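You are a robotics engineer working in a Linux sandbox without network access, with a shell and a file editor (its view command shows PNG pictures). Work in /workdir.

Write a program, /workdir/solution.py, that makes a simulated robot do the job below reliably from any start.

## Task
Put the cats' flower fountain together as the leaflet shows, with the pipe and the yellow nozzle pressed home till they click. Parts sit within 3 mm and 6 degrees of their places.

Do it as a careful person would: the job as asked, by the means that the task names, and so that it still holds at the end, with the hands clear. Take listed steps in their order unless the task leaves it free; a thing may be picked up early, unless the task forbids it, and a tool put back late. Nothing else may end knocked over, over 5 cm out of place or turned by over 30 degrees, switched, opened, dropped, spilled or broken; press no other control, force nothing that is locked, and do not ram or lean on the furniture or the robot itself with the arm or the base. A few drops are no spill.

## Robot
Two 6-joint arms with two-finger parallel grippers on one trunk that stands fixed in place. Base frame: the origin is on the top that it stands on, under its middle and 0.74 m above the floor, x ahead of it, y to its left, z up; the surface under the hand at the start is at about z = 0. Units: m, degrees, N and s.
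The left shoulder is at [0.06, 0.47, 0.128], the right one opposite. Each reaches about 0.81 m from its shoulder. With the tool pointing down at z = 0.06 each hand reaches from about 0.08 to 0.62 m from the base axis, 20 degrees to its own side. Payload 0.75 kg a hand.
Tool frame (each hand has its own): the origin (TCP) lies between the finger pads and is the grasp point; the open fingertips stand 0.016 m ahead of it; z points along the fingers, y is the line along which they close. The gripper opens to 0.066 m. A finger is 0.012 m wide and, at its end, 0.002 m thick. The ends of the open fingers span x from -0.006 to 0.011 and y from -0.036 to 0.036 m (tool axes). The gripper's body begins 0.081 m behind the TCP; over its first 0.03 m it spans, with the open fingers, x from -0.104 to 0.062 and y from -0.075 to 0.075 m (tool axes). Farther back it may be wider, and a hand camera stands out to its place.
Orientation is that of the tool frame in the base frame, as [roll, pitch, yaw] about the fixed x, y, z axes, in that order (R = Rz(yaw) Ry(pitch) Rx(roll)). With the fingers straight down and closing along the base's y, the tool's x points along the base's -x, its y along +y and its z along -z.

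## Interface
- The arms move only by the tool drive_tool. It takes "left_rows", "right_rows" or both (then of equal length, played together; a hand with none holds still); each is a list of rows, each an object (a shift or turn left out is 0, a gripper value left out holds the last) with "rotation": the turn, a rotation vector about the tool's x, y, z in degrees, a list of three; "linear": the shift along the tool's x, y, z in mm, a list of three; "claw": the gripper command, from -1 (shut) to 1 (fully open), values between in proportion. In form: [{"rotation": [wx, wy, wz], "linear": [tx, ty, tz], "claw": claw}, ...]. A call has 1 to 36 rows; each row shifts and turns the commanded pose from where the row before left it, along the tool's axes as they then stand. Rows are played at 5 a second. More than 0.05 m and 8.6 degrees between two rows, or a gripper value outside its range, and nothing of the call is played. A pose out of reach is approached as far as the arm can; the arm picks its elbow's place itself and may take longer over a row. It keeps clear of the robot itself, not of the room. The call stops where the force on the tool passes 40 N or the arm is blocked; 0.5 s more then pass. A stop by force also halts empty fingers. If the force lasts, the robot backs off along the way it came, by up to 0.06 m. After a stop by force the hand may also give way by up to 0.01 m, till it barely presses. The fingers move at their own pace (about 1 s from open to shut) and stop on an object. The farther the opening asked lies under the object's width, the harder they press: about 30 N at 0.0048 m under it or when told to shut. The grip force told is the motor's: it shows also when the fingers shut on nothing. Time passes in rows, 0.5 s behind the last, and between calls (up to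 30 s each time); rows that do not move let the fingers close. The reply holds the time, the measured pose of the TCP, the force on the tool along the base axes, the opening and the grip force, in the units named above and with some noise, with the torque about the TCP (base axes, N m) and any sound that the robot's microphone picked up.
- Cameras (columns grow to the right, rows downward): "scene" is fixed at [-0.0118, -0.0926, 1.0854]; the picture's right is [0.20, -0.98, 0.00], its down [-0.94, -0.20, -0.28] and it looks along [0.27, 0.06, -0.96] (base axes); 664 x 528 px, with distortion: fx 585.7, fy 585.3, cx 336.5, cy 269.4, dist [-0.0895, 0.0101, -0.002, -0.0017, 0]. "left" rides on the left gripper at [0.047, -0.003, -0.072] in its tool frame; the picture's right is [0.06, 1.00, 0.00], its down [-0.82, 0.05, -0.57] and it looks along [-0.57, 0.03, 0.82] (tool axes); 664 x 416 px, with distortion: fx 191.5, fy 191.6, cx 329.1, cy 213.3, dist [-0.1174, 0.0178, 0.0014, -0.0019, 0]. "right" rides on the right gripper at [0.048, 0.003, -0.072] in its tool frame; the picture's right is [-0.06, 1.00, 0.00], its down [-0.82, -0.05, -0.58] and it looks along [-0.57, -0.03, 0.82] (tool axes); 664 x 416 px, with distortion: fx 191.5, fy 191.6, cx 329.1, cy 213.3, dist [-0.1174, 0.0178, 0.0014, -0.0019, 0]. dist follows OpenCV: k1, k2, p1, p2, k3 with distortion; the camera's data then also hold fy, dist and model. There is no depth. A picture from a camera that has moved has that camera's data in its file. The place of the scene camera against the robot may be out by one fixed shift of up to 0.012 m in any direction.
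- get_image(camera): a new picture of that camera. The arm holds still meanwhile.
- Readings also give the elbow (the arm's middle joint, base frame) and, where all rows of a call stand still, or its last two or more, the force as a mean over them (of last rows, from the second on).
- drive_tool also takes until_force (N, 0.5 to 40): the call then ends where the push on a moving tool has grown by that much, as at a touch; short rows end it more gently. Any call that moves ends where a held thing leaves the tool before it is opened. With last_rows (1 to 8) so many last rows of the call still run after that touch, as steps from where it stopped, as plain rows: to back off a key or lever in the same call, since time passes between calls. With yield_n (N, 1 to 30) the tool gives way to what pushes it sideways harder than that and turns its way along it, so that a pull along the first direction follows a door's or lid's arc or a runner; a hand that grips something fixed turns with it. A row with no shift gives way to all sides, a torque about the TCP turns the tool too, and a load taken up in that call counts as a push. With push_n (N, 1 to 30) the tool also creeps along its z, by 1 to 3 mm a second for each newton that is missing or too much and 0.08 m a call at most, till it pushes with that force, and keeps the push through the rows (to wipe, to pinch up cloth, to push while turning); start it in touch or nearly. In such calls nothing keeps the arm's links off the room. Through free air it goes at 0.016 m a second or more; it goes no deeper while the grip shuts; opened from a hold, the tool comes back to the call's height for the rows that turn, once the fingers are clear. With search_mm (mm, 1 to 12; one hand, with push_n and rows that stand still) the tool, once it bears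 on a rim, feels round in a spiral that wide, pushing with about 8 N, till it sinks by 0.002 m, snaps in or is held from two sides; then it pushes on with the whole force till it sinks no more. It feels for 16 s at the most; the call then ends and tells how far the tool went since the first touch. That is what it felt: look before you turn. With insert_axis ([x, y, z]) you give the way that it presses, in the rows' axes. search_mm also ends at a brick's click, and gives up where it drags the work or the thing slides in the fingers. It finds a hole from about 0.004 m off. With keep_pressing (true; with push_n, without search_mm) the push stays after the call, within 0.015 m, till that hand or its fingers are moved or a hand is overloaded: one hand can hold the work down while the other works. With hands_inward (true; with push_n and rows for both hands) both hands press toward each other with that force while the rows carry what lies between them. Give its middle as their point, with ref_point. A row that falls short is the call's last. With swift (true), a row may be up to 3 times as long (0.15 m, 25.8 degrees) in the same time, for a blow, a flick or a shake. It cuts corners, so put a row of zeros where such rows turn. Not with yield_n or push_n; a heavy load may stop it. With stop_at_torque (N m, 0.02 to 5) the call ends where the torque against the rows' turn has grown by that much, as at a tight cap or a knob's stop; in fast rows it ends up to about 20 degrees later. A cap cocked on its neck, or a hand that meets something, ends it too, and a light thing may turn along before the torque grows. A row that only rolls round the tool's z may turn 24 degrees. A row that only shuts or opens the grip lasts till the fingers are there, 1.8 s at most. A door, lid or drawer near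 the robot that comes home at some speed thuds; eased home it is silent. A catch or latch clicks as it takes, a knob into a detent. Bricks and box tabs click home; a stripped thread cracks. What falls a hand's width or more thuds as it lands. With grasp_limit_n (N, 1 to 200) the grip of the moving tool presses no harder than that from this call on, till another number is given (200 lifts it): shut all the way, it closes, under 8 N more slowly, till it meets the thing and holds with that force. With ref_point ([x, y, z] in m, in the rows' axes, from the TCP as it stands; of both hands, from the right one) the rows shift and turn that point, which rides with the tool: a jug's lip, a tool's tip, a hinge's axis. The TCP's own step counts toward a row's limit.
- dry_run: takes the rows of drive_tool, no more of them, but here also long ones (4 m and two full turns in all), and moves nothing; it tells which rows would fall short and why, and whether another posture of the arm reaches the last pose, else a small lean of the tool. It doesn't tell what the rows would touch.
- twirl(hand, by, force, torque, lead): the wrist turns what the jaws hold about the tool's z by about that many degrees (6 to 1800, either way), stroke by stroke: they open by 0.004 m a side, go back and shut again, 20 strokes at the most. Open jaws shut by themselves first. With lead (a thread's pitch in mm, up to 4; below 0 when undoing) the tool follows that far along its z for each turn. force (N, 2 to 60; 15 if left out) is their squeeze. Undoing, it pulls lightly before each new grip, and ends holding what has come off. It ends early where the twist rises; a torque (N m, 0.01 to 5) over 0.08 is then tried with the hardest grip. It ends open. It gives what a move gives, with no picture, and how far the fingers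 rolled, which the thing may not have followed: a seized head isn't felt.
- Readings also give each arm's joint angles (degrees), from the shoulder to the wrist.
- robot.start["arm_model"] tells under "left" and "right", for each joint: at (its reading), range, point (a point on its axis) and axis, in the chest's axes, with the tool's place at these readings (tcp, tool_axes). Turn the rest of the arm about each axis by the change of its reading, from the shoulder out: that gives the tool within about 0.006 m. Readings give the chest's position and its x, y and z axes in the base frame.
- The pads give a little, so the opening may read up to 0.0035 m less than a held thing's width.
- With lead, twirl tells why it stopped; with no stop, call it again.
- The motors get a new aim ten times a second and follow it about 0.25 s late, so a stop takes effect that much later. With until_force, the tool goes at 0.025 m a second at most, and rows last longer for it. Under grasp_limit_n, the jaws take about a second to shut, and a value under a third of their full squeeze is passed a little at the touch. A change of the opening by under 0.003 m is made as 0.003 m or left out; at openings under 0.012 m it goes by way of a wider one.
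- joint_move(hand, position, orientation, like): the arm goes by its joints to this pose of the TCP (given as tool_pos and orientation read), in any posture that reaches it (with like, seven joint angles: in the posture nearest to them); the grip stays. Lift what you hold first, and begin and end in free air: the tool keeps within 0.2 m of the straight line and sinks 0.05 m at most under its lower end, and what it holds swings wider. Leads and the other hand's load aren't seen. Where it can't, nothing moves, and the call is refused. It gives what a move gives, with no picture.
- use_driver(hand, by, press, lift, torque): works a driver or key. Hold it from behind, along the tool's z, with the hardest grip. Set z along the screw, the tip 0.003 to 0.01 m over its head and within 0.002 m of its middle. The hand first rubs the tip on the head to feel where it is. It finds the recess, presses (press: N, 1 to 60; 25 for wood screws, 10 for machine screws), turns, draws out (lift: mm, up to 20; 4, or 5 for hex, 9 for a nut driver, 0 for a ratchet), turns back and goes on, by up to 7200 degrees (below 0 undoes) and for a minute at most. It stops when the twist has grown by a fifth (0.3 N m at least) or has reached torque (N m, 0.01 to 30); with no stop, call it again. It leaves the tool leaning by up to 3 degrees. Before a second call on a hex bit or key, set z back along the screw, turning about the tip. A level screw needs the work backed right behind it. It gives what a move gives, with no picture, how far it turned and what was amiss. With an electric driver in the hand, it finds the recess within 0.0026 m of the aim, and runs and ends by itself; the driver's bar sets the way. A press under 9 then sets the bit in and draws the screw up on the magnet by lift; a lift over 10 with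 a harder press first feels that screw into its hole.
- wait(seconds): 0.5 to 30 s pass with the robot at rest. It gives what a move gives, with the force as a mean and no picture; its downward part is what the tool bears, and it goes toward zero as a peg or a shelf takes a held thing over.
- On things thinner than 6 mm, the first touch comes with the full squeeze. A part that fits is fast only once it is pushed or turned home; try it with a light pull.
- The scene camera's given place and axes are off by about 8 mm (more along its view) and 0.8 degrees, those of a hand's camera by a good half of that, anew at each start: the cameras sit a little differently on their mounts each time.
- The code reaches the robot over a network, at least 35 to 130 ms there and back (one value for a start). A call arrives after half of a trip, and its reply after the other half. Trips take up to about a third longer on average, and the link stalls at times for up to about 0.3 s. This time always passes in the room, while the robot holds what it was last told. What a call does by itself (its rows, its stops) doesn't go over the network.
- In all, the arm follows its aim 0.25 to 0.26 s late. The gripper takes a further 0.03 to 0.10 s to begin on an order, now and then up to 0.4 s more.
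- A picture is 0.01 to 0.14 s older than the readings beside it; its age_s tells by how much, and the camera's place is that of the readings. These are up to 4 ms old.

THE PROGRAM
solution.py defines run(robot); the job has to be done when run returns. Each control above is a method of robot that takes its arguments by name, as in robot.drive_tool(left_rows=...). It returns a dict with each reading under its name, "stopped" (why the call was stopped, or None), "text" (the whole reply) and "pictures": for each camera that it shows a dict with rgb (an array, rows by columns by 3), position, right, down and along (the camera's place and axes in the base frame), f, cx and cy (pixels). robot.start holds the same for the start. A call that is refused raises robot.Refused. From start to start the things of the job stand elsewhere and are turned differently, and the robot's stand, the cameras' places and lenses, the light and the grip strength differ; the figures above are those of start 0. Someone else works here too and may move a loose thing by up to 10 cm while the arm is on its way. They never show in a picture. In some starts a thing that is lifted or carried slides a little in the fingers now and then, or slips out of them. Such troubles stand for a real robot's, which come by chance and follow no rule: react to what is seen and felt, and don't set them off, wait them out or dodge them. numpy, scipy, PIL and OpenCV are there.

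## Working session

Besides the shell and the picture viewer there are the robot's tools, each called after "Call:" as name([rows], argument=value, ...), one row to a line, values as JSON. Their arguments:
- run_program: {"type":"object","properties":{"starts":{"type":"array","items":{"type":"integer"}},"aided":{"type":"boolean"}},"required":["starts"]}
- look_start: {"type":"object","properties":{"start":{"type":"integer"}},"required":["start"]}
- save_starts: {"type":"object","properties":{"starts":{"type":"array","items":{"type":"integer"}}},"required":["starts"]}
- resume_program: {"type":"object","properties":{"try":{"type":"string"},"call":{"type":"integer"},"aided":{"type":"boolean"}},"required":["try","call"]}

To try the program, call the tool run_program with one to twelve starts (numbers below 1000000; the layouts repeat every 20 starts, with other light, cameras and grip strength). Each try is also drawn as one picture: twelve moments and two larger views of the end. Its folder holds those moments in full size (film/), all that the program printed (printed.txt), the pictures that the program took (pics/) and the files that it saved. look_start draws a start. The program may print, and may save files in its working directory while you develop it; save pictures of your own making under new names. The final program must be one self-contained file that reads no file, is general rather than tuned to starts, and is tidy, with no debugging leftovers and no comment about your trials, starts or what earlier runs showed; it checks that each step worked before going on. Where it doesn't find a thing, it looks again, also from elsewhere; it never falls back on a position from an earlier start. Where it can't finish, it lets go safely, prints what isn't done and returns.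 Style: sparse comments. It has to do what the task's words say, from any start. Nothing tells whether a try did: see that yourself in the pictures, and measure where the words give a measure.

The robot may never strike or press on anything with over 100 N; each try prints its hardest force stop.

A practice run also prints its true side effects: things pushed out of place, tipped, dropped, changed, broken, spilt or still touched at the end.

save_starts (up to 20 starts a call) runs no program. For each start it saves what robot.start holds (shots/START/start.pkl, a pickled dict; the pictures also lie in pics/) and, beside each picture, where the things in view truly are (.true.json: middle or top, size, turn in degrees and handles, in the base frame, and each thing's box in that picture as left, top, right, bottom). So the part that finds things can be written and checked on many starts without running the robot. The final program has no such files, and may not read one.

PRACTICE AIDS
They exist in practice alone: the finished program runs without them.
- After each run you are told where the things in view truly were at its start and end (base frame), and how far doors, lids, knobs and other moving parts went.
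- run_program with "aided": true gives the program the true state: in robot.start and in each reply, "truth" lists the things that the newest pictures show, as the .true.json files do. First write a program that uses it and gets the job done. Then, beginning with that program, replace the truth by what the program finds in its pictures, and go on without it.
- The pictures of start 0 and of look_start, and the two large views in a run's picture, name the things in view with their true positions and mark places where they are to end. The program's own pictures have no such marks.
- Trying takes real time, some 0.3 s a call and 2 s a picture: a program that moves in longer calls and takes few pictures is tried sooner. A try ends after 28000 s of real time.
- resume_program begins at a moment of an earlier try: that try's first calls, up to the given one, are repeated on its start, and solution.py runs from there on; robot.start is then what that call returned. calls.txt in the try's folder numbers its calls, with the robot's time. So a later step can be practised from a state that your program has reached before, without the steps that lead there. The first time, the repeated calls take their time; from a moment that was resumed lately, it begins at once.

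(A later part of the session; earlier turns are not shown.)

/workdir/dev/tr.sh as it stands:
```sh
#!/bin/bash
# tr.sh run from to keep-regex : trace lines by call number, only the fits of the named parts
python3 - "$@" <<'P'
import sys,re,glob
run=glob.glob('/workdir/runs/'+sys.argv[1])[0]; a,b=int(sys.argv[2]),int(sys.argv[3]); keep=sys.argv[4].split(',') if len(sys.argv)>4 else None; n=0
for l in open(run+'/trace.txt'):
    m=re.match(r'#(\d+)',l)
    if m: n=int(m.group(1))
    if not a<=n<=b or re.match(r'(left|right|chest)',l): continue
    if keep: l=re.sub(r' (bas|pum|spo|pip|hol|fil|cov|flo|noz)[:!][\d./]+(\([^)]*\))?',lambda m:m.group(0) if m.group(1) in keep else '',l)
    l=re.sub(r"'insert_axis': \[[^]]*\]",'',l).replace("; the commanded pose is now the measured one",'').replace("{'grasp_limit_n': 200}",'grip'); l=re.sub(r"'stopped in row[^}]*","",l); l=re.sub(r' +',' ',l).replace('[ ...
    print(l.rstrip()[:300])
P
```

Call:
run_program(starts=[102,103,104,105,108,109,112,113,114,115,116,117], aided=true)

```text
start 102: the program ran to its end; ended at 839 s after 478 calls; force stops 0; side effects: none; picture: runs/013_start102/film.png
truly, at the start (base frame, m): fountain basin middle [0.356, -0.048, 0.043], turned -6.0 degrees; fountain pump middle [0.227, 0.331, 0.026], turned -78.0 degrees; intake sponge middle [0.241, 0.266, 0.02], turned -78.0 degrees; filter holder middle [0.407, -0.38, 0.019], turned -91.0 degrees; carbon filter middle [0.276, -0.309, 0.017], turned -1.0 degrees; carbon filter middle [0.272, -0.445, 0.017], turned -1.0 degrees; fountain cover middle [0.37, 0.297, 0.019], turned -78.0 degrees; fountain flower middle [0.272, 0.143, 0.014], turned -78.0 degrees; riser pipe middle [0.253, 0.207, 0.054], turned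 -78.0 degrees; yellow nozzle middle [0.372, 0.154, 0.014], turned -78.0 degrees; flower fountain tray middle [0.329, 0.259, 0.013], turned -78.0 degrees; flower fountain leaflet middle [0.625, -0.04, 0.133], turned -90.0 degrees; green shorts middle [0.365, 0.562, 0.036], its own corners (two of the hem, then the upper outer ends) [[0.404, 0.61, 0.005], [0.294, 0.59, 0.005], [0.277, 0.613, 0.03], [0.407, 0.653, 0.009]], the middle of its top edge [0.279, 0.57, 0.049], 19% lying open; clothes basket middle [0.355, 0.56, 0.043], turned -90.0 degrees; flower fountain tray middle [0.362, -0.379, 0.008], turned -91.0 degrees
truly, at the end (base frame, m): fountain basin middle [0.353, -0.049, 0.043], turned -5.0 degrees; filter holder middle [0.354, -0.048, 0.068], turned 175.0 degrees; carbon filter middle [0.298, -0.043, 0.07], turned -5.0 degrees; fountain cover middle [0.353, -0.048, 0.093], turned 175.0 degrees; fountain flower middle [0.354, -0.05, 0.116], turned -65.0 degrees; yellow nozzle middle [0.354, -0.049, 0.135], turned -53.0 degrees; green shorts middle [0.365, 0.562, 0.036], its own corners (two of the hem, then the upper outer ends) [[0.404, 0.61, 0.005], [0.294, 0.59, 0.005], [0.277, 0.613, 0.03], [0.407, 0.653, 0.009]], the middle of its top edge [0.279, 0.57, 0.049], 19% lying open; clothes basket middle [0.355, 0.56, 0.043], turned -90.0 degrees; flower fountain tray middle [0.362, -0.379, 0.008], turned -91.0 degrees; flower fountain tray middle [0.329, 0.259, 0.013], turned -78.0 degrees
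calls 478 t 838.9 cpu 156

start 103: the program ran to its end; ended at 856 s after 482 calls; force stops 0; side effects: none; picture: runs/013_start103/film.png
truly, at the start (base frame, m): fountain basin middle [0.314, -0.039, 0.043], turned -6.0 degrees; fountain pump middle [0.276, 0.359, 0.026], turned -91.0 degrees; intake sponge middle [0.275, 0.292, 0.02], turned -91.0 degrees; filter holder middle [0.393, -0.375, 0.019], turned -92.0 degrees; carbon filter middle [0.262, -0.302, 0.017], turned -2.0 degrees; carbon filter middle [0.258, -0.438, 0.017], turned -2.0 degrees; fountain cover middle [0.409, 0.293, 0.019], turned -91.0 degrees; fountain flower middle [0.279, 0.165, 0.014], turned -91.0 degrees; riser pipe middle [0.275, 0.232, 0.054], turned -91.0 degrees; yellow nozzle middle [0.379, 0.154, 0.014], turned -91.0 degrees; flower fountain tray middle [0.36, 0.266, 0.013], turned -91.0 degrees; flower fountain leaflet middle [0.626, -0.057, 0.133], turned -90.0 degrees; flower fountain tray middle [0.348, -0.373, 0.008], turned -92.0 degrees; green shorts middle [0.365, 0.562, 0.036], its own corners (two of the hem, then the upper outer ends) [[0.404, 0.61, 0.005], [0.294, 0.59, 0.005], [0.277, 0.613, 0.03], [0.407, 0.653, 0.009]], the middle of its top edge [0.279, 0.57, 0.049], 19% lying open; clothes basket middle [0.355, 0.56, 0.043], turned -90.0 degrees
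truly, at the end (base frame, m): fountain basin middle [0.314, -0.039, 0.043], turned -6.0 degrees; filter holder middle [0.316, -0.04, 0.07], turned -6.0 degrees; carbon filter middle [0.259, -0.035, 0.073], turned -6.0 degrees; fountain cover middle [0.315, -0.039, 0.093], turned 174.0 degrees; fountain flower middle [0.315, -0.038, 0.116], turned 113.0 degrees; riser pipe middle [0.316, -0.039, 0.095], turned -113.0 degrees; yellow nozzle middle [0.316, -0.039, 0.146], turned -112.0 degrees; green shorts middle [0.365, 0.562, 0.036], its own corners (two of the hem, then the upper outer ends) [[0.404, 0.61, 0.005], [0.294, 0.59, 0.005], [0.277, 0.613, 0.03], [0.407, 0.653, 0.009]], the middle of its top edge [0.279, 0.57, 0.049], 19% lying open; clothes basket middle [0.355, 0.56, 0.043], turned -90.0 degrees; flower fountain tray middle [0.348, -0.373, 0.008], turned -92.0 degrees; flower fountain tray middle [0.36, 0.266, 0.013], turned -91.0 degrees
sponge: the sponge is not where it was
calls 482 t 856.0 cpu 152

start 104: the program ran to its end; ended at 864 s after 491 calls; force stops 0; side effects: none; picture: runs/013_start104/film.png
truly, at the start (base frame, m): fountain basin middle [0.324, -0.11, 0.043], turned 88.0 degrees; fountain pump middle [0.263, 0.293, 0.026], turned -91.0 degrees; intake sponge middle [0.262, 0.226, 0.02], turned -91.0 degrees; filter holder middle [0.41, -0.386, 0.019], turned -89.0 degrees; carbon filter middle [0.275, -0.321, 0.017], turned 1.0 degrees; carbon filter middle [0.279, -0.457, 0.017], turned 1.0 degrees; fountain cover middle [0.395, 0.226, 0.019], turned -91.0 degrees; fountain flower middle [0.265, 0.099, 0.014], turned -91.0 degrees; riser pipe middle [0.261, 0.166, 0.054], turned -91.0 degrees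; yellow nozzle middle [0.365, 0.087, 0.014], turned -91.0 degrees; flower fountain tray middle [0.346, 0.199, 0.013], turned -91.0 degrees; flower fountain leaflet middle [0.625, -0.09, 0.133], turned -90.0 degrees; flower fountain tray middle [0.365, -0.387, 0.008], turned -89.0 degrees; green shorts middle [0.365, 0.512, 0.036], its own corners (two of the hem, then the upper outer ends) [[0.404, 0.56, 0.005], [0.294, 0.54, 0.005], [0.277, 0.563, 0.03], [0.407, 0.603, 0.009]], the middle of its top edge [0.279, 0.52, 0.049], 19% lying open; clothes basket middle [0.355, 0.51, 0.043], turned -90.0 degrees
truly, at the end (base frame, m): fountain basin middle [0.325, -0.11, 0.043], turned 88.0 degrees; carbon filter middle [0.323, -0.165, 0.07], turned 88.0 degrees; carbon filter middle [0.326, -0.053, 0.07], turned 88.0 degrees; fountain cover middle [0.324, -0.109, 0.093], turned -92.0 degrees; fountain flower middle [0.324, -0.11, 0.116], turned -151.0 degrees; yellow nozzle middle [0.325, -0.11, 0.135], turned -25.0 degrees; green shorts middle [0.365, 0.512, 0.036], its own corners (two of the hem, then the upper outer ends) [[0.404, 0.56, 0.005], [0.294, 0.54, 0.005], [0.277, 0.563, 0.03], [0.407, 0.603, 0.009]], the middle of its top edge [0.279, 0.52, 0.049], 19% lying open; clothes basket middle [0.355, 0.51, 0.043], turned -90.0 degrees; flower fountain tray middle [0.365, -0.387, 0.008], turned -89.0 degrees; flower fountain tray middle [0.346, 0.199, 0.013], turned -91.0 degrees
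pump: the pump is not where it was
calls 491 t 864.1 cpu 156

start 105: the program ran to its end; ended at 739 s after 425 calls; force stops 0; side effects: none; picture: runs/013_start105/film.png
truly, at the start (base frame, m): fountain basin middle [0.319, -0.053, 0.043], turned 92.0 degrees; fountain pump middle [0.27, 0.307, 0.026], turned -90.0 degrees; intake sponge middle [0.27, 0.24, 0.02], turned -90.0 degrees; filter holder middle [0.39, -0.356, 0.019], turned -95.0 degrees; carbon filter middle [0.263, -0.277, 0.017], turned -5.0 degrees; carbon filter middle [0.252, -0.413, 0.017], turned -5.0 degrees; fountain cover middle [0.403, 0.243, 0.019], turned -90.0 degrees; fountain flower middle [0.275, 0.113, 0.014], turned -90.0 degrees; riser pipe middle [0.27, 0.18, 0.054], turned -90.0 degrees; yellow nozzle middle [0.375, 0.103, 0.014], turned -90.0 degrees; flower fountain tray middle [0.355, 0.215, 0.013], turned -90.0 degrees; green shorts middle [0.365, 0.512, 0.036], its own corners (two of the hem, then the upper outer ends) [[0.404, 0.56, 0.005], [0.294, 0.54, 0.005], [0.277, 0.563, 0.03], [0.407, 0.603, 0.009]], the middle of its top edge [0.279, 0.52, 0.049], 19% lying open; clothes basket middle [0.355, 0.51, 0.043], turned -90.0 degrees; flower fountain tray middle [0.345, -0.352, 0.008], turned -95.0 degrees; flower fountain leaflet middle [0.623, -0.071, 0.133], turned -90.0 degrees
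truly, at the end (base frame, m): fountain basin middle [0.319, -0.053, 0.043], turned 92.0 degrees; carbon filter middle [0.317, 0.004, 0.07], turned -88.0 degrees; fountain cover middle [0.318, -0.052, 0.093], turned -88.0 degrees; fountain flower middle [0.318, -0.052, 0.116], turned -88.0 degrees; yellow nozzle middle [0.319, -0.053, 0.135], turned -69.0 degrees; green shorts middle [0.365, 0.512, 0.036], its own corners (two of the hem, then the upper outer ends) [[0.404, 0.56, 0.005], [0.294, 0.54, 0.005], [0.277, 0.563, 0.03], [0.407, 0.603, 0.009]], the middle of its top edge [0.279, 0.52, 0.049], 19% lying open; clothes basket middle [0.355, 0.51, 0.043], turned -90.0 degrees; flower fountain tray middle [0.345, -0.352, 0.008], turned -95.0 degrees; flower fountain tray middle [0.355, 0.215, 0.013], turned -90.0 degrees
calls 425 t 739.2 cpu 139

start 108: the program ran to its end; ended at 872 s after 515 calls; force stops 1, the hardest at 40 N; side effects: none; picture: runs/013_start108/film.png
truly, at the start (base frame, m): fountain basin middle [0.372, -0.029, 0.043], turned -1.0 degrees; fountain pump middle [0.27, 0.357, 0.026], turned -90.0 degrees; intake sponge middle [0.27, 0.29, 0.02], turned -90.0 degrees; filter holder middle [0.401, -0.35, 0.019], turned -89.0 degrees; carbon filter middle [0.267, -0.285, 0.017], turned 1.0 degrees; carbon filter middle [0.27, -0.421, 0.017], turned 1.0 degrees; fountain cover middle [0.403, 0.293, 0.019], turned -90.0 degrees; fountain flower middle [0.275, 0.163, 0.014], turned -90.0 degrees; riser pipe middle [0.27, 0.23, 0.054], turned -90.0 degrees; yellow nozzle middle [0.375, 0.153, 0.014], turned -90.0 degrees; flower fountain leaflet middle [0.622, 0.005, 0.133], turned -89.0 degrees; flower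 fountain tray middle [0.355, 0.265, 0.013], turned -90.0 degrees; flower fountain tray middle [0.356, -0.351, 0.008], turned -89.0 degrees; green shorts middle [0.365, 0.562, 0.036], its own corners (two of the hem, then the upper outer ends) [[0.404, 0.61, 0.005], [0.294, 0.59, 0.005], [0.277, 0.613, 0.03], [0.407, 0.653, 0.009]], the middle of its top edge [0.279, 0.57, 0.049], 19% lying open; clothes basket middle [0.355, 0.56, 0.043], turned -90.0 degrees
truly, at the end (base frame, m): fountain basin middle [0.37, -0.033, 0.043], turned -1.0 degrees; filter holder middle [0.37, -0.032, 0.068], turned -1.0 degrees; carbon filter middle [0.314, -0.032, 0.07], turned -1.0 degrees; fountain cover middle [0.369, -0.032, 0.093], turned -1.0 degrees; fountain flower middle [0.37, -0.032, 0.116], turned -61.0 degrees; yellow nozzle middle [0.37, -0.032, 0.135], turned -80.0 degrees; green shorts middle [0.365, 0.562, 0.036], its own corners (two of the hem, then the upper outer ends) [[0.404, 0.61, 0.005], [0.294, 0.591, 0.005], [0.277, 0.613, 0.03], [0.407, 0.653, 0.009]], the middle of its top edge [0.279, 0.57, 0.049], 19% lying open; clothes basket middle [0.355, 0.56, 0.043], turned -90.0 degrees; flower fountain tray middle [0.356, -0.351, 0.008], turned -89.0 degrees; flower fountain tray middle [0.355, 0.265, 0.013], turned -90.0 degrees
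calls 515 t 872.3 cpu 152

start 109: the program ran to its end; ended at 778 s after 441 calls; force stops 0; side effects: none; picture: runs/013_start109/film.png
truly, at the start (base frame, m): fountain basin middle [0.292, -0.045, 0.043], turned 38.0 degrees; fountain pump middle [0.28, 0.367, 0.026], turned -94.0 degrees; intake sponge middle [0.275, 0.3, 0.02], turned -94.0 degrees; filter holder middle [0.398, -0.376, 0.019], turned -94.0 degrees; carbon filter middle [0.27, -0.3, 0.017], turned -4.0 degrees; carbon filter middle [0.26, -0.435, 0.017], turned -4.0 degrees; fountain cover middle [0.408, 0.295, 0.019], turned -94.0 degrees; fountain flower middle [0.273, 0.173, 0.014], turned -94.0 degrees; riser pipe middle [0.272, 0.24, 0.054], turned -94.0 degrees; yellow nozzle middle [0.372, 0.157, 0.014], turned -94.0 degrees; flower fountain leaflet middle [0.625, -0.04, 0.133], turned -90.0 degrees; flower fountain tray middle [0.359, 0.27, 0.013], turned -94.0 degrees; flower fountain tray middle [0.353, -0.373, 0.008], turned -94.0 degrees
truly, at the end (base frame, m): fountain basin middle [0.292, -0.045, 0.043], turned 38.0 degrees; filter holder middle [0.291, -0.046, 0.068], turned 38.0 degrees; carbon filter middle [0.247, -0.08, 0.07], turned 38.0 degrees; fountain cover middle [0.292, -0.045, 0.093], turned -142.0 degrees; fountain flower middle [0.292, -0.045, 0.116], turned 98.0 degrees; yellow nozzle middle [0.292, -0.046, 0.135], turned -78.0 degrees; flower fountain tray middle [0.353, -0.373, 0.008], turned -94.0 degrees; green shorts middle [0.365, 0.562, 0.036], its own corners (two of the hem, then the upper outer ends) [[0.404, 0.61, 0.005], [0.294, 0.59, 0.005], [0.277, 0.613, 0.03], [0.407, 0.653, 0.009]], the middle of its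 top edge [0.279, 0.57, 0.049], 19% lying open; clothes basket middle [0.355, 0.56, 0.043], turned -90.0 degrees; flower fountain tray middle [0.359, 0.27, 0.013], turned -94.0 degrees
calls 441 t 778.0 cpu 151

start 112: the program ran to its end; ended at 736 s after 448 calls; force stops 0; side effects: none; picture: runs/013_start112/film.png
truly, at the start (base frame, m): fountain basin middle [0.284, -0.047, 0.043], turned -112.0 degrees; fountain pump middle [0.271, 0.337, 0.026], turned -89.0 degrees; intake sponge middle [0.272, 0.27, 0.02], turned -89.0 degrees; filter holder middle [0.395, -0.357, 0.019], turned -91.0 degrees; carbon filter middle [0.263, -0.287, 0.017], turned -1.0 degrees; carbon filter middle [0.261, -0.423, 0.017], turned -1.0 degrees; fountain cover middle [0.405, 0.276, 0.019], turned -89.0 degrees; fountain flower middle [0.28, 0.143, 0.014], turned -89.0 degrees; riser pipe middle [0.273, 0.21, 0.054], turned -89.0 degrees; yellow nozzle middle [0.38, 0.135, 0.014], turned -89.0 degrees; flower fountain tray middle [0.358, 0.247, 0.013], turned -89.0 degrees; flower fountain leaflet middle [0.625, -0.017, 0.133], turned -90.0 degrees; flower fountain tray middle [0.35, -0.356, 0.008], turned -91.0 degrees; green shorts middle [0.365, 0.562, 0.036], its own corners (two of the hem, then the upper outer ends) [[0.404, 0.61, 0.005], [0.294, 0.59, 0.005], [0.277, 0.613, 0.03], [0.407, 0.653, 0.009]], the middle of its top edge [0.279, 0.57, 0.049], 19% lying open; clothes basket middle [0.355, 0.56, 0.043], turned -90.0 degrees
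truly, at the end (base frame, m): fountain basin middle [0.284, -0.047, 0.043], turned -112.0 degrees; filter holder middle [0.285, -0.046, 0.068], turned -112.0 degrees; carbon filter middle [0.264, -0.098, 0.07], turned 68.0 degrees; carbon filter middle [0.305, 0.006, 0.07], turned 68.0 degrees; fountain cover middle [0.284, -0.047, 0.093], turned -112.0 degrees; fountain flower middle [0.284, -0.046, 0.116], turned -52.0 degrees; yellow nozzle middle [0.284, -0.046, 0.135], turned -109.0 degrees; green shorts middle [0.365, 0.562, 0.036], its own corners (two of the hem, then the upper outer ends) [[0.404, 0.61, 0.005], [0.294, 0.59, 0.005], [0.277, 0.613, 0.03], [0.407, 0.653, 0.009]], the middle of its top edge [0.279, 0.57, 0.049], 19% lying open; clothes basket middle [0.355, 0.56, 0.043], turned -90.0 degrees; flower fountain tray middle [0.35, -0.356, 0.008], turned -91.0 degrees; flower fountain tray middle [0.358, 0.247, 0.013], turned -89.0 degrees
calls 448 t 736.3 cpu 132

start 113: the program ran to its end; ended at 1078 s after 632 calls; force stops 0; side effects: bloom nozzle is still touched; picture: runs/013_start113/film.png
truly, at the start (base frame, m): fountain basin middle [0.346, -0.062, 0.043], turned 172.0 degrees; fountain pump middle [0.265, 0.303, 0.026], turned -92.0 degrees; intake sponge middle [0.263, 0.237, 0.02], turned -92.0 degrees; filter holder middle [0.395, -0.39, 0.019], turned -94.0 degrees; carbon filter middle [0.267, -0.313, 0.017], turned -4.0 degrees; carbon filter middle [0.258, -0.448, 0.017], turned -4.0 degrees; fountain cover middle [0.396, 0.234, 0.019], turned -92.0 degrees; fountain flower middle [0.262, 0.109, 0.014], turned -92.0 degrees; riser pipe middle [0.26, 0.177, 0.054], turned -92.0 degrees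; yellow nozzle middle [0.362, 0.095, 0.014], turned -92.0 degrees; flower fountain tray middle [0.346, 0.208, 0.013], turned -92.0 degrees; green shorts middle [0.365, 0.512, 0.036], its own corners (two of the hem, then the upper outer ends) [[0.404, 0.56, 0.005], [0.294, 0.54, 0.005], [0.277, 0.563, 0.03], [0.407, 0.603, 0.009]], the middle of its top edge [0.279, 0.52, 0.049], 19% lying open; clothes basket middle [0.355, 0.51, 0.043], turned -90.0 degrees; flower fountain leaflet middle [0.628, -0.084, 0.133], turned -90.0 degrees; flower fountain tray middle [0.35, -0.387, 0.008], turned -94.0 degrees
truly, at the end (base frame, m): fountain basin middle [0.334, -0.162, 0.043], turned 163.0 degrees; intake sponge middle [0.29, -0.148, 0.021], turned 163.0 degrees; filter holder middle [0.285, -0.443, 0.059], turned -3.0 degrees; carbon filter middle [0.229, -0.44, 0.062], turned -3.0 degrees; fountain cover middle [0.287, -0.442, 0.081], turned -17.0 degrees; fountain flower middle [0.286, -0.443, 0.104], turned -78.0 degrees; riser pipe middle [0.286, -0.443, 0.084], turned -88.0 degrees; yellow nozzle middle [0.274, -0.444, 0.23], turned -162.0 degrees; flower fountain tray middle [0.346, 0.208, 0.013], turned -92.0 degrees; flower fountain tray middle [0.343, -0.408, 0.008], turned -95.0 degrees; flower fountain leaflet middle [0.628, -0.084, 0.133], turned -90.0 degrees; green shorts middle [0.365, 0.512, 0.036], its own corners (two of the hem, then the upper outer ends) [[0.404, 0.56, 0.005], [0.294, 0.54, 0.005], [0.277, 0.563, 0.03], [0.407, 0.603, 0.009]], the middle of its top edge [0.279, 0.52, 0.049], 19% lying open; clothes basket middle [0.355, 0.51, 0.043], turned -90.0 degrees
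nozzle: the basin is not where it was
n.py", line 1484, in advance
    self.find_fountain()
    ~~~~~~~~~~~~~~~~~~^^
  File "solution.py", line 1576, in g
    try: r=f(s,*a,**k)
           ~^^^^^^^^^^
  File "solution.py", line 1250, in find_fountain
    self.search([probe])
    ~~~~~~~~~~~^^^^^^^^^
  File "solution.py", line 1576, in g
    try: r=f(s,*a,**k)
           ~^^^^^^^^^^
  File "solution.py", line 1214, in search
    raise RuntimeError('not found: ' + ', '.join(part.name for part in parts))
RuntimeError: not found: cover

calls 632 t 1077.4 cpu 187

start 114: the program ran to its end; ended at 1020 s after 500 calls; force stops 0; side effects: none; picture: runs/013_start114/film.png
truly, at the start (base frame, m): fountain basin middle [0.4, -0.072, 0.043], turned -179.0 degrees; fountain pump middle [0.247, 0.338, 0.026], turned -87.0 degrees; intake sponge middle [0.251, 0.271, 0.02], turned -87.0 degrees; filter holder middle [0.396, -0.354, 0.019], turned -97.0 degrees; carbon filter middle [0.272, -0.27, 0.017], turned -7.0 degrees; carbon filter middle [0.255, -0.405, 0.017], turned -7.0 degrees; fountain cover middle [0.383, 0.281, 0.019], turned -87.0 degrees; fountain flower middle [0.262, 0.144, 0.014], turned -87.0 degrees; riser pipe middle [0.254, 0.211, 0.054], turned -87.0 degrees; yellow nozzle middle [0.363, 0.139, 0.014], turned -87.0 degrees; flower fountain tray middle [0.337, 0.25, 0.013], turned -87.0 degrees; flower fountain leaflet middle [0.625, -0.04, 0.133], turned -90.0 degrees; green shorts middle [0.365, 0.562, 0.036], its own corners (two of the hem, then the upper outer ends) [[0.404, 0.61, 0.005], [0.294, 0.59, 0.005], [0.277, 0.613, 0.03], [0.407, 0.653, 0.009]], the middle of its top edge [0.279, 0.57, 0.049], 19%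 lying open; clothes basket middle [0.355, 0.56, 0.043], turned -90.0 degrees; flower fountain tray middle [0.351, -0.348, 0.008], turned -97.0 degrees
truly, at the end (base frame, m): fountain basin middle [0.396, -0.069, 0.043], turned -180.0 degrees; fountain pump middle [0.389, -0.069, 0.027], turned -179.0 degrees; intake sponge middle [0.35, -0.069, 0.021], turned -180.0 degrees; filter holder middle [0.396, -0.354, 0.019], turned -97.0 degrees; carbon filter middle [0.272, -0.27, 0.017], turned -7.0 degrees; carbon filter middle [0.255, -0.405, 0.017], turned -7.0 degrees; fountain cover middle [0.383, 0.281, 0.019], turned -87.0 degrees; fountain flower middle [0.262, 0.144, 0.014], turned -87.0 degrees; riser pipe middle [0.396, -0.069, 0.086], turned 173.0 degrees; yellow nozzle middle [0.363, 0.139, 0.014], turned -87.0 degrees; flower fountain leaflet middle [0.625, -0.04, 0.133], turned -90.0 degrees; flower fountain tray middle [0.351, -0.348, 0.008], turned -97.0 degrees; flower fountain tray middle [0.337, 0.25, 0.013], turned -87.0 degrees
pump: the pump does not go in
pump: the pump does not go in
pipe: the pipe has slipped out of the fingers
olution.py", line 1504, in install
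    if self.advance(part):
       ~~~~~~~~~~~~^^^^^^
  File "solution.py", line 1576, in g
    try: r=f(s,*a,**k)
           ~^^^^^^^^^^
  File "solution.py", line 1487, in advance
    self.search([part])
    ~~~~~~~~~~~^^^^^^^^
  File "solution.py", line 1576, in g
    try: r=f(s,*a,**k)
           ~^^^^^^^^^^
  File "solution.py", line 1214, in search
    raise RuntimeError('not found: ' + ', '.join(part.name for part in parts))
RuntimeError: not found: pipe

calls 500 t 1019.8 cpu 163

start 115: the program ran to its end; ended at 918 s after 508 calls; force stops 0; side effects: none; picture: runs/013_start115/film.png
truly, at the start (base frame, m): fountain basin middle [0.37, -0.1, 0.043], turned 3.0 degrees; fountain pump middle [0.262, 0.274, 0.026], turned -90.0 degrees; intake sponge middle [0.262, 0.207, 0.02], turned -90.0 degrees; filter holder middle [0.394, -0.381, 0.019], turned -91.0 degrees; carbon filter middle [0.263, -0.31, 0.017], turned -1.0 degrees; carbon filter middle [0.26, -0.446, 0.017], turned -1.0 degrees; fountain cover middle [0.395, 0.21, 0.019], turned -90.0 degrees; fountain flower middle [0.267, 0.08, 0.014], turned -90.0 degrees; riser pipe middle [0.262, 0.147, 0.054], turned -90.0 degrees; yellow nozzle middle [0.367, 0.07, 0.014], turned -90.0 degrees; flower fountain tray middle [0.347, 0.182, 0.013], turned -90.0 degrees; green shorts middle [0.365, 0.462, 0.036], its own corners (two of the hem, then the upper outer ends) [[0.404, 0.51, 0.005], [0.294, 0.49, 0.005], [0.277, 0.513, 0.03], [0.407, 0.553, 0.009]], the middle of its top edge [0.279, 0.47, 0.049], 19% lying open; clothes basket middle [0.355, 0.46, 0.043], turned -90.0 degrees; flower fountain leaflet middle [0.619, -0.168, 0.133], turned -91.0 degrees; flower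 fountain tray middle [0.349, -0.38, 0.008], turned -91.0 degrees
truly, at the end (base frame, m): fountain basin middle [0.37, -0.1, 0.043], turned 3.0 degrees; filter holder middle [0.37, -0.099, 0.068], turned 3.0 degrees; carbon filter middle [0.314, -0.103, 0.07], turned 3.0 degrees; fountain cover middle [0.37, -0.099, 0.093], turned -177.0 degrees; fountain flower middle [0.37, -0.101, 0.116], turned -116.0 degrees; yellow nozzle middle [0.37, -0.1, 0.135], turned -10.0 degrees; green shorts middle [0.365, 0.462, 0.036], its own corners (two of the hem, then the upper outer ends) [[0.404, 0.51, 0.005], [0.294, 0.49, 0.005], [0.277, 0.513, 0.03], [0.407, 0.553, 0.009]], the middle of its top edge [0.279, 0.47, 0.049], 19% lying open; clothes basket middle [0.355, 0.46, 0.043], turned -90.0 degrees; flower fountain tray middle [0.349, -0.38, 0.008], turned -91.0 degrees; flower fountain tray middle [0.347, 0.182, 0.013], turned -90.0 degrees
calls 508 t 917.6 cpu 187

start 116: the program ran to its end; ended at 782 s after 448 calls; force stops 0; side effects: none; picture: runs/013_start116/film.png
truly, at the start (base frame, m): fountain basin middle [0.339, -0.035, 0.043], turned -170.0 degrees; fountain pump middle [0.268, 0.366, 0.026], turned -88.0 degrees; intake sponge middle [0.27, 0.299, 0.02], turned -88.0 degrees; filter holder middle [0.402, -0.3, 0.019], turned -91.0 degrees; carbon filter middle [0.27, -0.23, 0.017], turned -1.0 degrees; carbon filter middle [0.268, -0.366, 0.017], turned -1.0 degrees; fountain cover middle [0.403, 0.308, 0.019], turned -88.0 degrees; fountain flower middle [0.28, 0.173, 0.014], turned -88.0 degrees; riser pipe middle [0.272, 0.24, 0.054], turned -88.0 degrees; yellow nozzle middle [0.38, 0.167, 0.014],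 turned -88.0 degrees; flower fountain tray middle [0.356, 0.278, 0.013], turned -88.0 degrees; flower fountain leaflet middle [0.625, -0.04, 0.133], turned -90.0 degrees; green shorts middle [0.365, 0.562, 0.036], its own corners (two of the hem, then the upper outer ends) [[0.404, 0.61, 0.005], [0.294, 0.59, 0.005], [0.277, 0.613, 0.03], [0.407, 0.653, 0.009]], the middle of its top edge [0.279, 0.57, 0.049], 19% lying open; flower fountain tray middle [0.357, -0.299, 0.008], turned -91.0 degrees; clothes basket middle [0.355, 0.56, 0.043], turned -90.0 degrees
truly, at the end (base frame, m): fountain basin middle [0.339, -0.035, 0.043], turned -171.0 degrees; filter holder middle [0.339, -0.034, 0.068], turned 10.0 degrees; carbon filter middle [0.284, -0.044, 0.07], turned 9.0 degrees; fountain cover middle [0.34, -0.034, 0.093], turned -171.0 degrees; fountain flower middle [0.339, -0.034, 0.116], turned -49.0 degrees; yellow nozzle middle [0.339, -0.035, 0.135], turned -54.0 degrees; green shorts middle [0.365, 0.562, 0.036], its own corners (two of the hem, then the upper outer ends) [[0.404, 0.61, 0.005], [0.294, 0.59, 0.005], [0.277, 0.613, 0.03], [0.407, 0.653, 0.009]], the middle of its top edge [0.279, 0.57, 0.049], 19% lying open; clothes basket middle [0.355, 0.56, 0.043], turned -90.0 degrees; flower fountain tray middle [0.357, -0.299, 0.008], turned -91.0 degrees; flower fountain tray middle [0.356, 0.278, 0.013], turned -88.0 degrees
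calls 448 t 781.9 cpu 138

start 117: the program ran to its end; ended at 822 s after 341 calls; force stops 0; side effects: none; picture: runs/013_start117/film.png
truly, at the start (base frame, m): fountain basin middle [0.403, -0.041, 0.043], turned 172.0 degrees; fountain pump middle [0.27, 0.307, 0.026], turned -90.0 degrees; intake sponge middle [0.27, 0.24, 0.02], turned -90.0 degrees; filter holder middle [0.392, -0.326, 0.019], turned -87.0 degrees; carbon filter middle [0.255, -0.266, 0.017], turned 3.0 degrees; carbon filter middle [0.263, -0.401, 0.017], turned 3.0 degrees; fountain cover middle [0.403, 0.243, 0.019], turned -90.0 degrees; fountain flower middle [0.275, 0.113, 0.014], turned -90.0 degrees; riser pipe middle [0.27, 0.18, 0.054], turned -90.0 degrees; yellow nozzle middle [0.375, 0.103, 0.014], turned -90.0 degrees; flower fountain tray middle [0.355, 0.215, 0.013], turned -90.0 degrees; flower fountain leaflet middle [0.625, -0.09, 0.133], turned -90.0 degrees; flower fountain tray middle [0.347, -0.328, 0.008], turned -87.0 degrees; green shorts middle [0.365, 0.512, 0.036], its own corners (two of the hem, then the upper outer ends) [[0.404, 0.56, 0.005], [0.294, 0.54, 0.005], [0.277, 0.563, 0.03], [0.407, 0.603, 0.009]], the middle of its top edge [0.279, 0.52, 0.049], 19% lying open; clothes basket middle [0.355, 0.51, 0.043], turned -90.0 degrees
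truly, at the end (base frame, m): fountain basin middle [0.403, -0.041, 0.043], turned 172.0 degrees; fountain pump middle [0.396, -0.04, 0.027], turned 172.0 degrees; filter holder middle [0.392, -0.326, 0.019], turned -87.0 degrees; carbon filter middle [0.255, -0.266, 0.017], turned 3.0 degrees; carbon filter middle [0.263, -0.401, 0.017], turned 3.0 degrees; fountain cover middle [0.403, 0.243, 0.019], turned -90.0 degrees; fountain flower middle [0.275, 0.113, 0.014], turned -90.0 degrees; riser pipe middle [0.403, -0.041, 0.086], turned 46.0 degrees; yellow nozzle middle [0.375, 0.103, 0.014], turned -90.0 degrees; flower fountain leaflet middle [0.625, -0.09, 0.133], turned -90.0 degrees; green shorts middle [0.365, 0.512, 0.036], its own corners (two of the hem, then the upper outer ends) [[0.404, 0.56, 0.005], [0.294, 0.54, 0.005], [0.277, 0.563, 0.03], [0.407, 0.603, 0.009]], the middle of its top edge [0.279, 0.52, 0.049], 19% lying open; clothes basket middle [0.355, 0.51, 0.043], turned -90.0 degrees; flower fountain tray middle [0.355, 0.215, 0.013], turned -90.0 degrees; flower fountain tray middle [0.347, -0.328, 0.008], turned -87.0 degrees
pipe: the pipe has slipped out of the fingers
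pipe: the pipe is not where it was
pipe: the pipe is not where it was
pipe: the pipe is not where it was
pipe: the pipe is not where it was
pipe: the pipe is not where it was
pipe: the pipe is not where it was
pipe: the pipe is not where it was
Traceback (most recent call last):
  File "solution.py", line 1628, in run
    else: _run(r)
          ~~~~^^^
  File "solution.py", line 1518, in run
    Job(robot).work()
    ~~~~~~~~~~~~~~~^^
  File "solution.py", line 1513, in work
    self.install(part)
    ~~~~~~~~~~~~^^^^^^
  File "solution.py", line 1508, in install
    raise Trouble(f'the {part.name} would not go into its place')
<run_path>.Trouble: the pipe would not go into its place

calls 341 t 822.0 cpu 226
```

```bash
cd /workdir && export OMP_NUM_THREADS=1 && python3 dev/sum.py '013_*' | sed 's/ |->@True//g; s/ |->@False//g' | cut -c1-520
```

```text
102: |pum@28 l(24,0,0) DOWN |pum@51 r(24,0,0)... i.. i |spo@95 l(24,0,0) DOWN |spo@119 r(24,0,10).... i |pip@162 l(38,105,20)... i snap(19.9) |hol@213 r(21,105,0). i |fil@267 r(19,0,0).. i |fil@301 r(19,90,-10).... i |cov@337 l(22,135,30).. i |flo@389 l(15,0,20).. i |noz@435 l(12,30,20).. i snap(11.9) end 478
103: |pum@27 l(24,90,-10)..... i |spo@64 l(24,0,30) T72<the sponge is not where it was> |spo@72 SEARCH72 l(24,180,30)..... i |pip@113 l(38,60,20)... i snap(19.8) |hol@163 r(21,90,0)... i |fil@219 r(19,180,-10).. i |fil@253 r(19,180,0).... i |cov@291 l(22,120,20).. i |flo@343 l(15,240,20)... i |noz@389 l(12,120,20).... i snap(13.1) UNSEATED440 |noz@440 r(12,300,0)... i end 482
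104: |pum@27 l(24,90,0) DOWN |pum@53 r(24,270,0) T61<the pump is not where it was> |pum@61 SEARCH61 r(24,0,10)... i |spo@104 l(24,0,0) DOWN |spo@129 r(24,0,0)... i. i |pip@175 l(38,330,30)..... i snap(19.3) |hol@224 r(21,135,0)... i |fil@282 r(19,180,0). i |fil@317 r(19,180,0).. i |cov@350 l(22,0,38)... i |flo@401 r(15,240,20)... i |noz@443 l(12,30,38)... i snap(12.8) end 491
105: |pum@32 l(24,180,10)... i |spo@71 l(24,0,10).. i |pip@109 l(38,105,20)... i snap(17.6) |hol@156 r(21,135,0).... i |fil@214 r(19,0,0). i |fil@247 r(19,180,-10).. i |cov@280 l(22,15,20)... i |flo@333 l(15,120,20).. i |noz@378 l(12,135,20)... i snap(16.5) end 425
108: |pum@27 l(24,0,30) STOP39..... i... i |spo@77 l(24,0,0) DOWN |spo@100 r(24,0,20)..... i UNSEATED147 |spo@147 r(24,0,20)..... i |pip@187 l(38,75,20).... i snap(18.8) |hol@236 r(21,90,10)..... i |fil@295 r(19,90,20).... i |fil@335 r(19,180,0). i |cov@367 l(22,300,20).... i |flo@419 l(15,60,20)..... i |noz@467 l(12,90,20).... i snap(17.9) end 515
109: |pum@27 l(24,90,0) DOWN |pum@50 r(24,0,0).. i |spo@86 l(24,0,0).. i |pip@121 l(38,120,20)... i snap(19.5) |hol@170 r(21,75,0).. i |fil@225 r(19,270,-10).. i |fil@260 r(19,180,0). i |cov@295 l(22,105,20). i |flo@347 l(15,180,20).... i |noz@394 l(12,60,20).... i snap(15.5) end 441
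112: |pum@25 l(24,0,20).. i.. i feel STOP59 |spo@65 l(24,0,30).... i |pip@104 l(38,90,10). i.. i snap(17.2) |hol@161 r(21,120,0). i |fil@216 r(19,180,0)... i |fil@250 r(19,180,10)... i |cov@284 l(22,15,20).. i. i |flo@355 l(15,0,10).. i |noz@400 l(12,105,10).... i snap(16.2) end 448
113: |pum@25 l(24,90,0) DOWN |pum@48 r(24,270,0)..... i |spo@86 l(24,0,0) DOWN |spo@110 r(24,180,0)..... i |pip@148 l(38,345,30). i |hol@201 r(21,90,0).... i |fil@259 r(19,180,-10)..... i |fil@298 r(19,180,0)... i |cov@332 l(22,315,30). i |flo@383 l(15,0,30). i |noz@429 l(12,60,30)... i snap(13.1) snap(17.1) UNSEATED480 |noz@480 r(12,240,0).... i. i... i.. i... i.. i. i UNSEATED591 |noz@591 r(12,240,0) T609<the basin is not where it was> |noz@609 SEARCH609 pop(2.2) CRASH end 632
114: |pum@25 l(24,90,0) DOWN |pum@48 r(24,180,0)... i..... i feel STOP90..... i..... i..... i feel STOP122..... i..... i..... i feel..... i..... i T180<the pump does not go in> |pum@180 DOWN |pum@190 r(24,180,0).. i.. i feel..... i..... i..... i feel STOP254..... i..... i..... i feel..... i..... i T313<the pump does not go in> |pum@313 DOWN |pum@323 r(24,180,0)... i |spo@358 l(24,0,0) DOWN |spo@383 r(24,180,0)... i |pip@418 l(38,210,30)... i STOP461 T462<ipe has slipped out of the fingers> |pip@462 SEARCH462 CRASH 
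115: |pum@25 l(24,0,0) DOWN |pum@48 r(24,0,0)... i |spo@84 l(24,0,0) DOWN |spo@110 r(24,0,0). i |pip@144 r(38,195,38). i snap(20.8) UNSEATED187 |pip@187 r(38,150,0).... i.. i feel STOP229 |hol@237 r(21,60,0).. i |fil@294 r(19,180,0).... i |fil@329 r(19,180,0).. i |cov@361 l(22,120,38)... i |flo@417 r(15,240,20).... i |noz@457 l(12,30,38)..... i snap(13.8) end 508
116: |pum@25 l(24,90,10)..... i |spo@63 l(24,0,0) DOWN |spo@86 r(24,180,0)..... i |pip@123 l(38,135,20)... i |hol@173 r(21,120,0)... i |fil@232 r(19,270,20)... i |fil@267 r(19,180,0)..... i |cov@303 l(22,120,20)... i |flo@356 l(15,60,20).... i |noz@404 l(12,120,20). i snap, snap(19.1) end 448
117: |pum@28 l(24,90,0) DOWN |pum@52 r(24,0,-10)... i |spo@90 l(24,0,0) DOWN |spo@114 r(24,180,0).. i |pip@149 l(38,315,30).. i STOP191 T192<ipe has slipped out of the fingers> |pip@192 SEARCH192 r(38,180,30) T215<the pipe is not where it was> |pip@215 SEARCH215 r(38,180,30) T236<the pipe is not where it was> |pip@236 SEARCH236 r(38,180,30) T257<the pipe is not where it was> |pip@257 SEARCH257 r(38,180,30) T278<the pipe is not where it was> |pip@278 SEARCH278 r(38,180,30) T299<the pipe is not where it was> |pip@299
```

```bash
cd /workdir/dev && export OMP_NUM_THREADS=1 && for x in "113 186 201" "116 158 173" "114 452 463" "117 182 193" "115 175 190"; do set -- $x; echo "--- $1"; ./tr.sh 013_start$1 $2 $3 pip | grep -v '^== \(align\|plan\|insert ->\)' | cut -c1-150; python3 rel.py 013_$1 $2 $3 pipe; done
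```

```text
--- 113
#186 t361.4 l 5 [343.6 -56.9 81.0] F [-2.4 3.5 18.2] w10.9
#187 t363.0 l 5 [343.2 -53.8 80.2] F [-0.3 -0.2 22.3] w10.9
#188 t364.6 l 5 [342.6 -49.9 78.1] F [2.2 -3.2 25.1] w10.9
#189 t366.2 l 5 [342.6 -45.1 75.4] F [1.0 -0.3 24.8] w11.2
#190 t368.1 l 6 [343.0 -45.1 74.6] F [3.9 -7.3 2.6] w11.2
#191 LEFT pip!0.23/39/1.4(-3.3 0.2 -11.9 y0.0 t5/17)
#192 RIGHT pip!0.24/37/0.4(-3.3 1.1 -11.9 y0.0 t5/17)
== release left basin call 192
#193 t370.9 l 3 grip [343.7 -44.4 74.5] F [2.8 -4.0 0.3] w26.2
#194 t373.1 l 8 [344.0 -45.4 100.8] F [2.2 -3.8 -2.8] w26.2
#195 LEFT pip!0.18/65/2.1(-5.3 19.2 -10.9 y0.0 t5/0)
#196 t375.8 l 6 [345.1 -45.5 157.1] F [0.8 0.8 -4.4] w26.2
#197 LEFT pip:0.67/103/3.4*0.48(-3.9 10.8 1.5 y0.0 t6/0)
== seated pipe [pic,pic] call 197
#198 t377.9 l 3 [345.8 -45.1 166.4] F [-1.2 2.4 -5.5] w26.2
#199 t382.5 l 20 [279.2 436.6 243.0] F [-0.1 -1.0 -5.2] w26.2
#200 t385.8 r 13 [323.6 -80.3 219.6] F [-6.5 -8.6 -4.6] w48.6
#201 RIGHT pip:0.92/89/3.2*0.29(-0.5 6.5 0.2 y0.0 t2/0)
== seated -> True
== advance -> True
== advance holder call 201
== fetch holder call 201
193  pip(4.6 -18.5 z38-136 y11 t17);194  pip(4.5 -17.5 z38-136 y11 t17);197  pip(0.0 -0.0 z37-135 y0 t0);
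--- 116
#158 t310.6 l 7 [338.6 -38.4 87.1] F [-1.2 2.3 9.0] w10.9
== press pipe left call 158
#159 t312.2 l 5 [338.2 -37.7 87.2] F [-2.1 3.2 7.8] w10.9
#160 t313.9 l 5 [337.9 -37.6 87.0] F [1.4 -2.1 12.5] w10.9
#161 t315.5 l 5 [337.5 -36.9 86.5] F [2.1 -5.0 17.3] w10.9
#162 t317.1 l 5 [336.2 -34.5 85.3] F [-1.1 2.0 20.1] w10.9
#163 t318.7 l 5 [335.8 -33.6 84.4] F [3.0 -6.3 23.8] w10.9
#164 t320.3 l 5 [335.3 -32.1 83.6] F [3.8 -6.6 25.7] w10.9
#165 t322.0 l 5 [334.1 -29.2 81.7] F [3.9 -5.7 26.9] w11.2
#166 t323.8 l 6 [334.6 -29.5 82.8] F [-0.6 1.0 0.4] w10.9
#167 LEFT pip!0.35/43/2.6(14.3 4.9 -5.1 y0.0 t3/10)
#168 RIGHT
== release left basin call 168
#169 t326.7 l 3 grip [334.8 -29.0 82.7] F [0.2 -0.6 -0.4] w26.0
#170 t328.9 l 8 [335.5 -30.0 110.5] F [1.1 -0.6 -4.7] w26.0
#171 LEFT pip:0.76/90/2.1*0.63(12.1 10.8 0.9 y0.0 t2/0)
#172 t331.8 l 6 [336.6 -31.9 175.3] F [-0.3 1.8 -4.0] w26.0
#173 LEFT pip:0.84/90/2.3(12.7 9.0 0.5 y0.0 t1/0)
== seated pipe [pic,pic] call 173
== seated -> True
== advance -> True
== advance holder call 173
== fetch holder call 173
169  pip(2.4 -10.5 z38-136 y24 t10);173  pip(-0.0 0.0 z37-135 y31 t0);
--- 114
#452 t917.9 l 8 [401.5 -65.6 84.3] F [-7.0 9.7 -0.4] w11.0
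#453 t920.3 l 9 [401.5 -66.1 81.1] F [-1.2 1.9 3.6] w11.0
#454 t922.5 l 8 [402.1 -66.7 80.8] F [2.1 -4.9 7.1] w11.0
== press pipe left call 454
#455 t924.1 l 5 [401.5 -65.9 80.7] F [-4.7 7.6 5.4] w11.0
#456 t925.7 l 5 [401.0 -65.4 80.7] F [-0.4 1.1 9.1] w11.0
#457 t927.3 l 5 [399.8 -63.8 80.2] F [1.4 -0.9 13.7] w11.0
#458 t929.0 l 5 [398.4 -61.6 79.3] F [2.5 -2.2 17.8] w11.0
#459 t930.6 l 5 [396.3 -55.9 75.8] F [1.6 -1.3 19.2] w11.0
#460 t932.2 l 5 [394.8 -49.4 68.7] F [4.3 -5.4 20.9] w11.3
#461 t933.6 l 5 [383.5 -37.0 32.3] F [3.6 -3.9 2.5] w0.0 stopped in row 3 (left hand): the held thing left the tool
#462 t935.2 l 5 [383.5 -37.1 32.5] F [5.8 -8.8 -0.8] w0.0
== TROUBLE in insert the pipe has slipped out of the fingers
== TROUBLE in put the pipe has slipped out of the fingers
== TROUBLE in advance the pipe has slipped out of the fingers
== advance pipe call 462
== search [pipe] call 462
#463 t937.6 l 8 [381.7 -38.2 135.6] F [-3.2 3.8 -5.1] w0.0

--- 117
#182 t371.2 l 5 [401.2 -40.1 86.5] F [3.3 -3.5 3.4] w10.9
#183 t372.7 l 5 [401.5 -40.2 85.1] F [0.1 0.5 2.5] w10.9
#184 t374.5 l 6 [402.3 -40.9 84.1] F [-1.5 2.8 4.0] w10.9
#185 t376.7 l 8 [402.6 -41.3 83.8] F [-2.7 3.4 4.6] w10.9
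== press pipe left call 185
#186 t378.2 l 5 [402.1 -40.7 84.0] F [-1.0 -0.1 6.6] w10.9
#187 t379.8 l 5 [401.4 -39.7 83.8] F [2.7 -5.5 12.2] w10.9
#188 t381.4 l 5 [400.7 -38.2 83.1] F [3.1 -2.7 15.4] w10.9
#189 t382.9 l 5 [399.3 -36.6 82.4] F [-1.6 3.2 17.0] w10.9
#190 t384.5 l 5 [397.5 -32.9 76.9] F [-1.7 2.7 19.0] w10.9
#191 t386.2 l 5 [390.4 -23.6 54.1] F [1.0 -1.6 0.9] w0.0 stopped in row 4 (left hand): the held thing left the tool
#192 t387.7 l 5 [390.1 -23.6 54.3] F [6.2 -9.5 -0.3] w0.0
== TROUBLE in insert the pipe has slipped out of the fingers
== TROUBLE in put the pipe has slipped out of the fingers
== TROUBLE in advance the pipe has slipped out of the fingers
== advance pipe call 192
== search [pipe] call 192
#193 t389.7 l 7 [391.6 -23.3 142.3] F [0.7 -1.6 -4.0] w0.0

--- 115
#175 t339.4 r 5 [368.7 -100.4 80.8] F [-2.2 -1.6 18.0] w10.9
#176 t341.0 r 5 [368.5 -101.6 78.1] F [-1.5 0.6 20.8] w10.9 HEARD snap
#177 t342.6 r 5 [368.9 -101.5 78.6] F [0.2 -0.9 1.7] w10.9
#178 RIGHT pip!0.38/44/1.6(-2.5 -6.3 -3.7 y0.0 t1/2)
== release right basin call 178
#179 t344.9 r 3 grip [368.7 -101.3 78.9] F [0.6 0.6 1.1] w26.0
#180 t347.1 r 8 [369.9 -100.8 109.8] F [1.0 -0.5 -5.0] w26.0
#181 RIGHT pip:0.74/77/3.5(-3.1 -7.4 2.9 y0.0 t2/0)
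#182 t350.3 r 6 [369.6 -99.4 173.3] F [1.1 0.4 -5.2] w26.0
#183 RIGHT pip:0.85/91/2.8(-3.0 -9.3 3.1 y0.0 t1/0)
== seated pipe [pic,pic] call 183
#184 t354.1 r 13 [351.5 -120.8 217.7] F [-2.8 -4.7 -2.8] w26.0
#185 RIGHT pip:0.80/90/3.9(-3.3 -7.8 2.9 y0.0 t0/0)
#186 t356.7 r 8 [321.3 -152.9 203.0] F [6.4 6.5 2.4] w26.0
#187 RIGHT pip:0.85/88/1.0*0.70(-4.8 -7.1 1.3 y0.0 t1/0)
== seated -> False
== advance -> False
== advance pipe call 187
== fetch pipe call 187
#188 t373.1 r 10 [369.0 -93.5 167.9] F [-6.5 -11.0 -3.1] w26.0
#189 t374.3 r 3 grip [369.0 -93.3 168.0] F [-7.7 -9.8 -2.9] w26.0
#190 RIGHT pip:0.81/89/0.8(-4.6 -6.7 0.7 y0.0 t2/0)
180  pip(-1.1 -1.9 z36-135 y-53 t2);183  pip(0.0 0.0 z36-134 y-53 t0);
```

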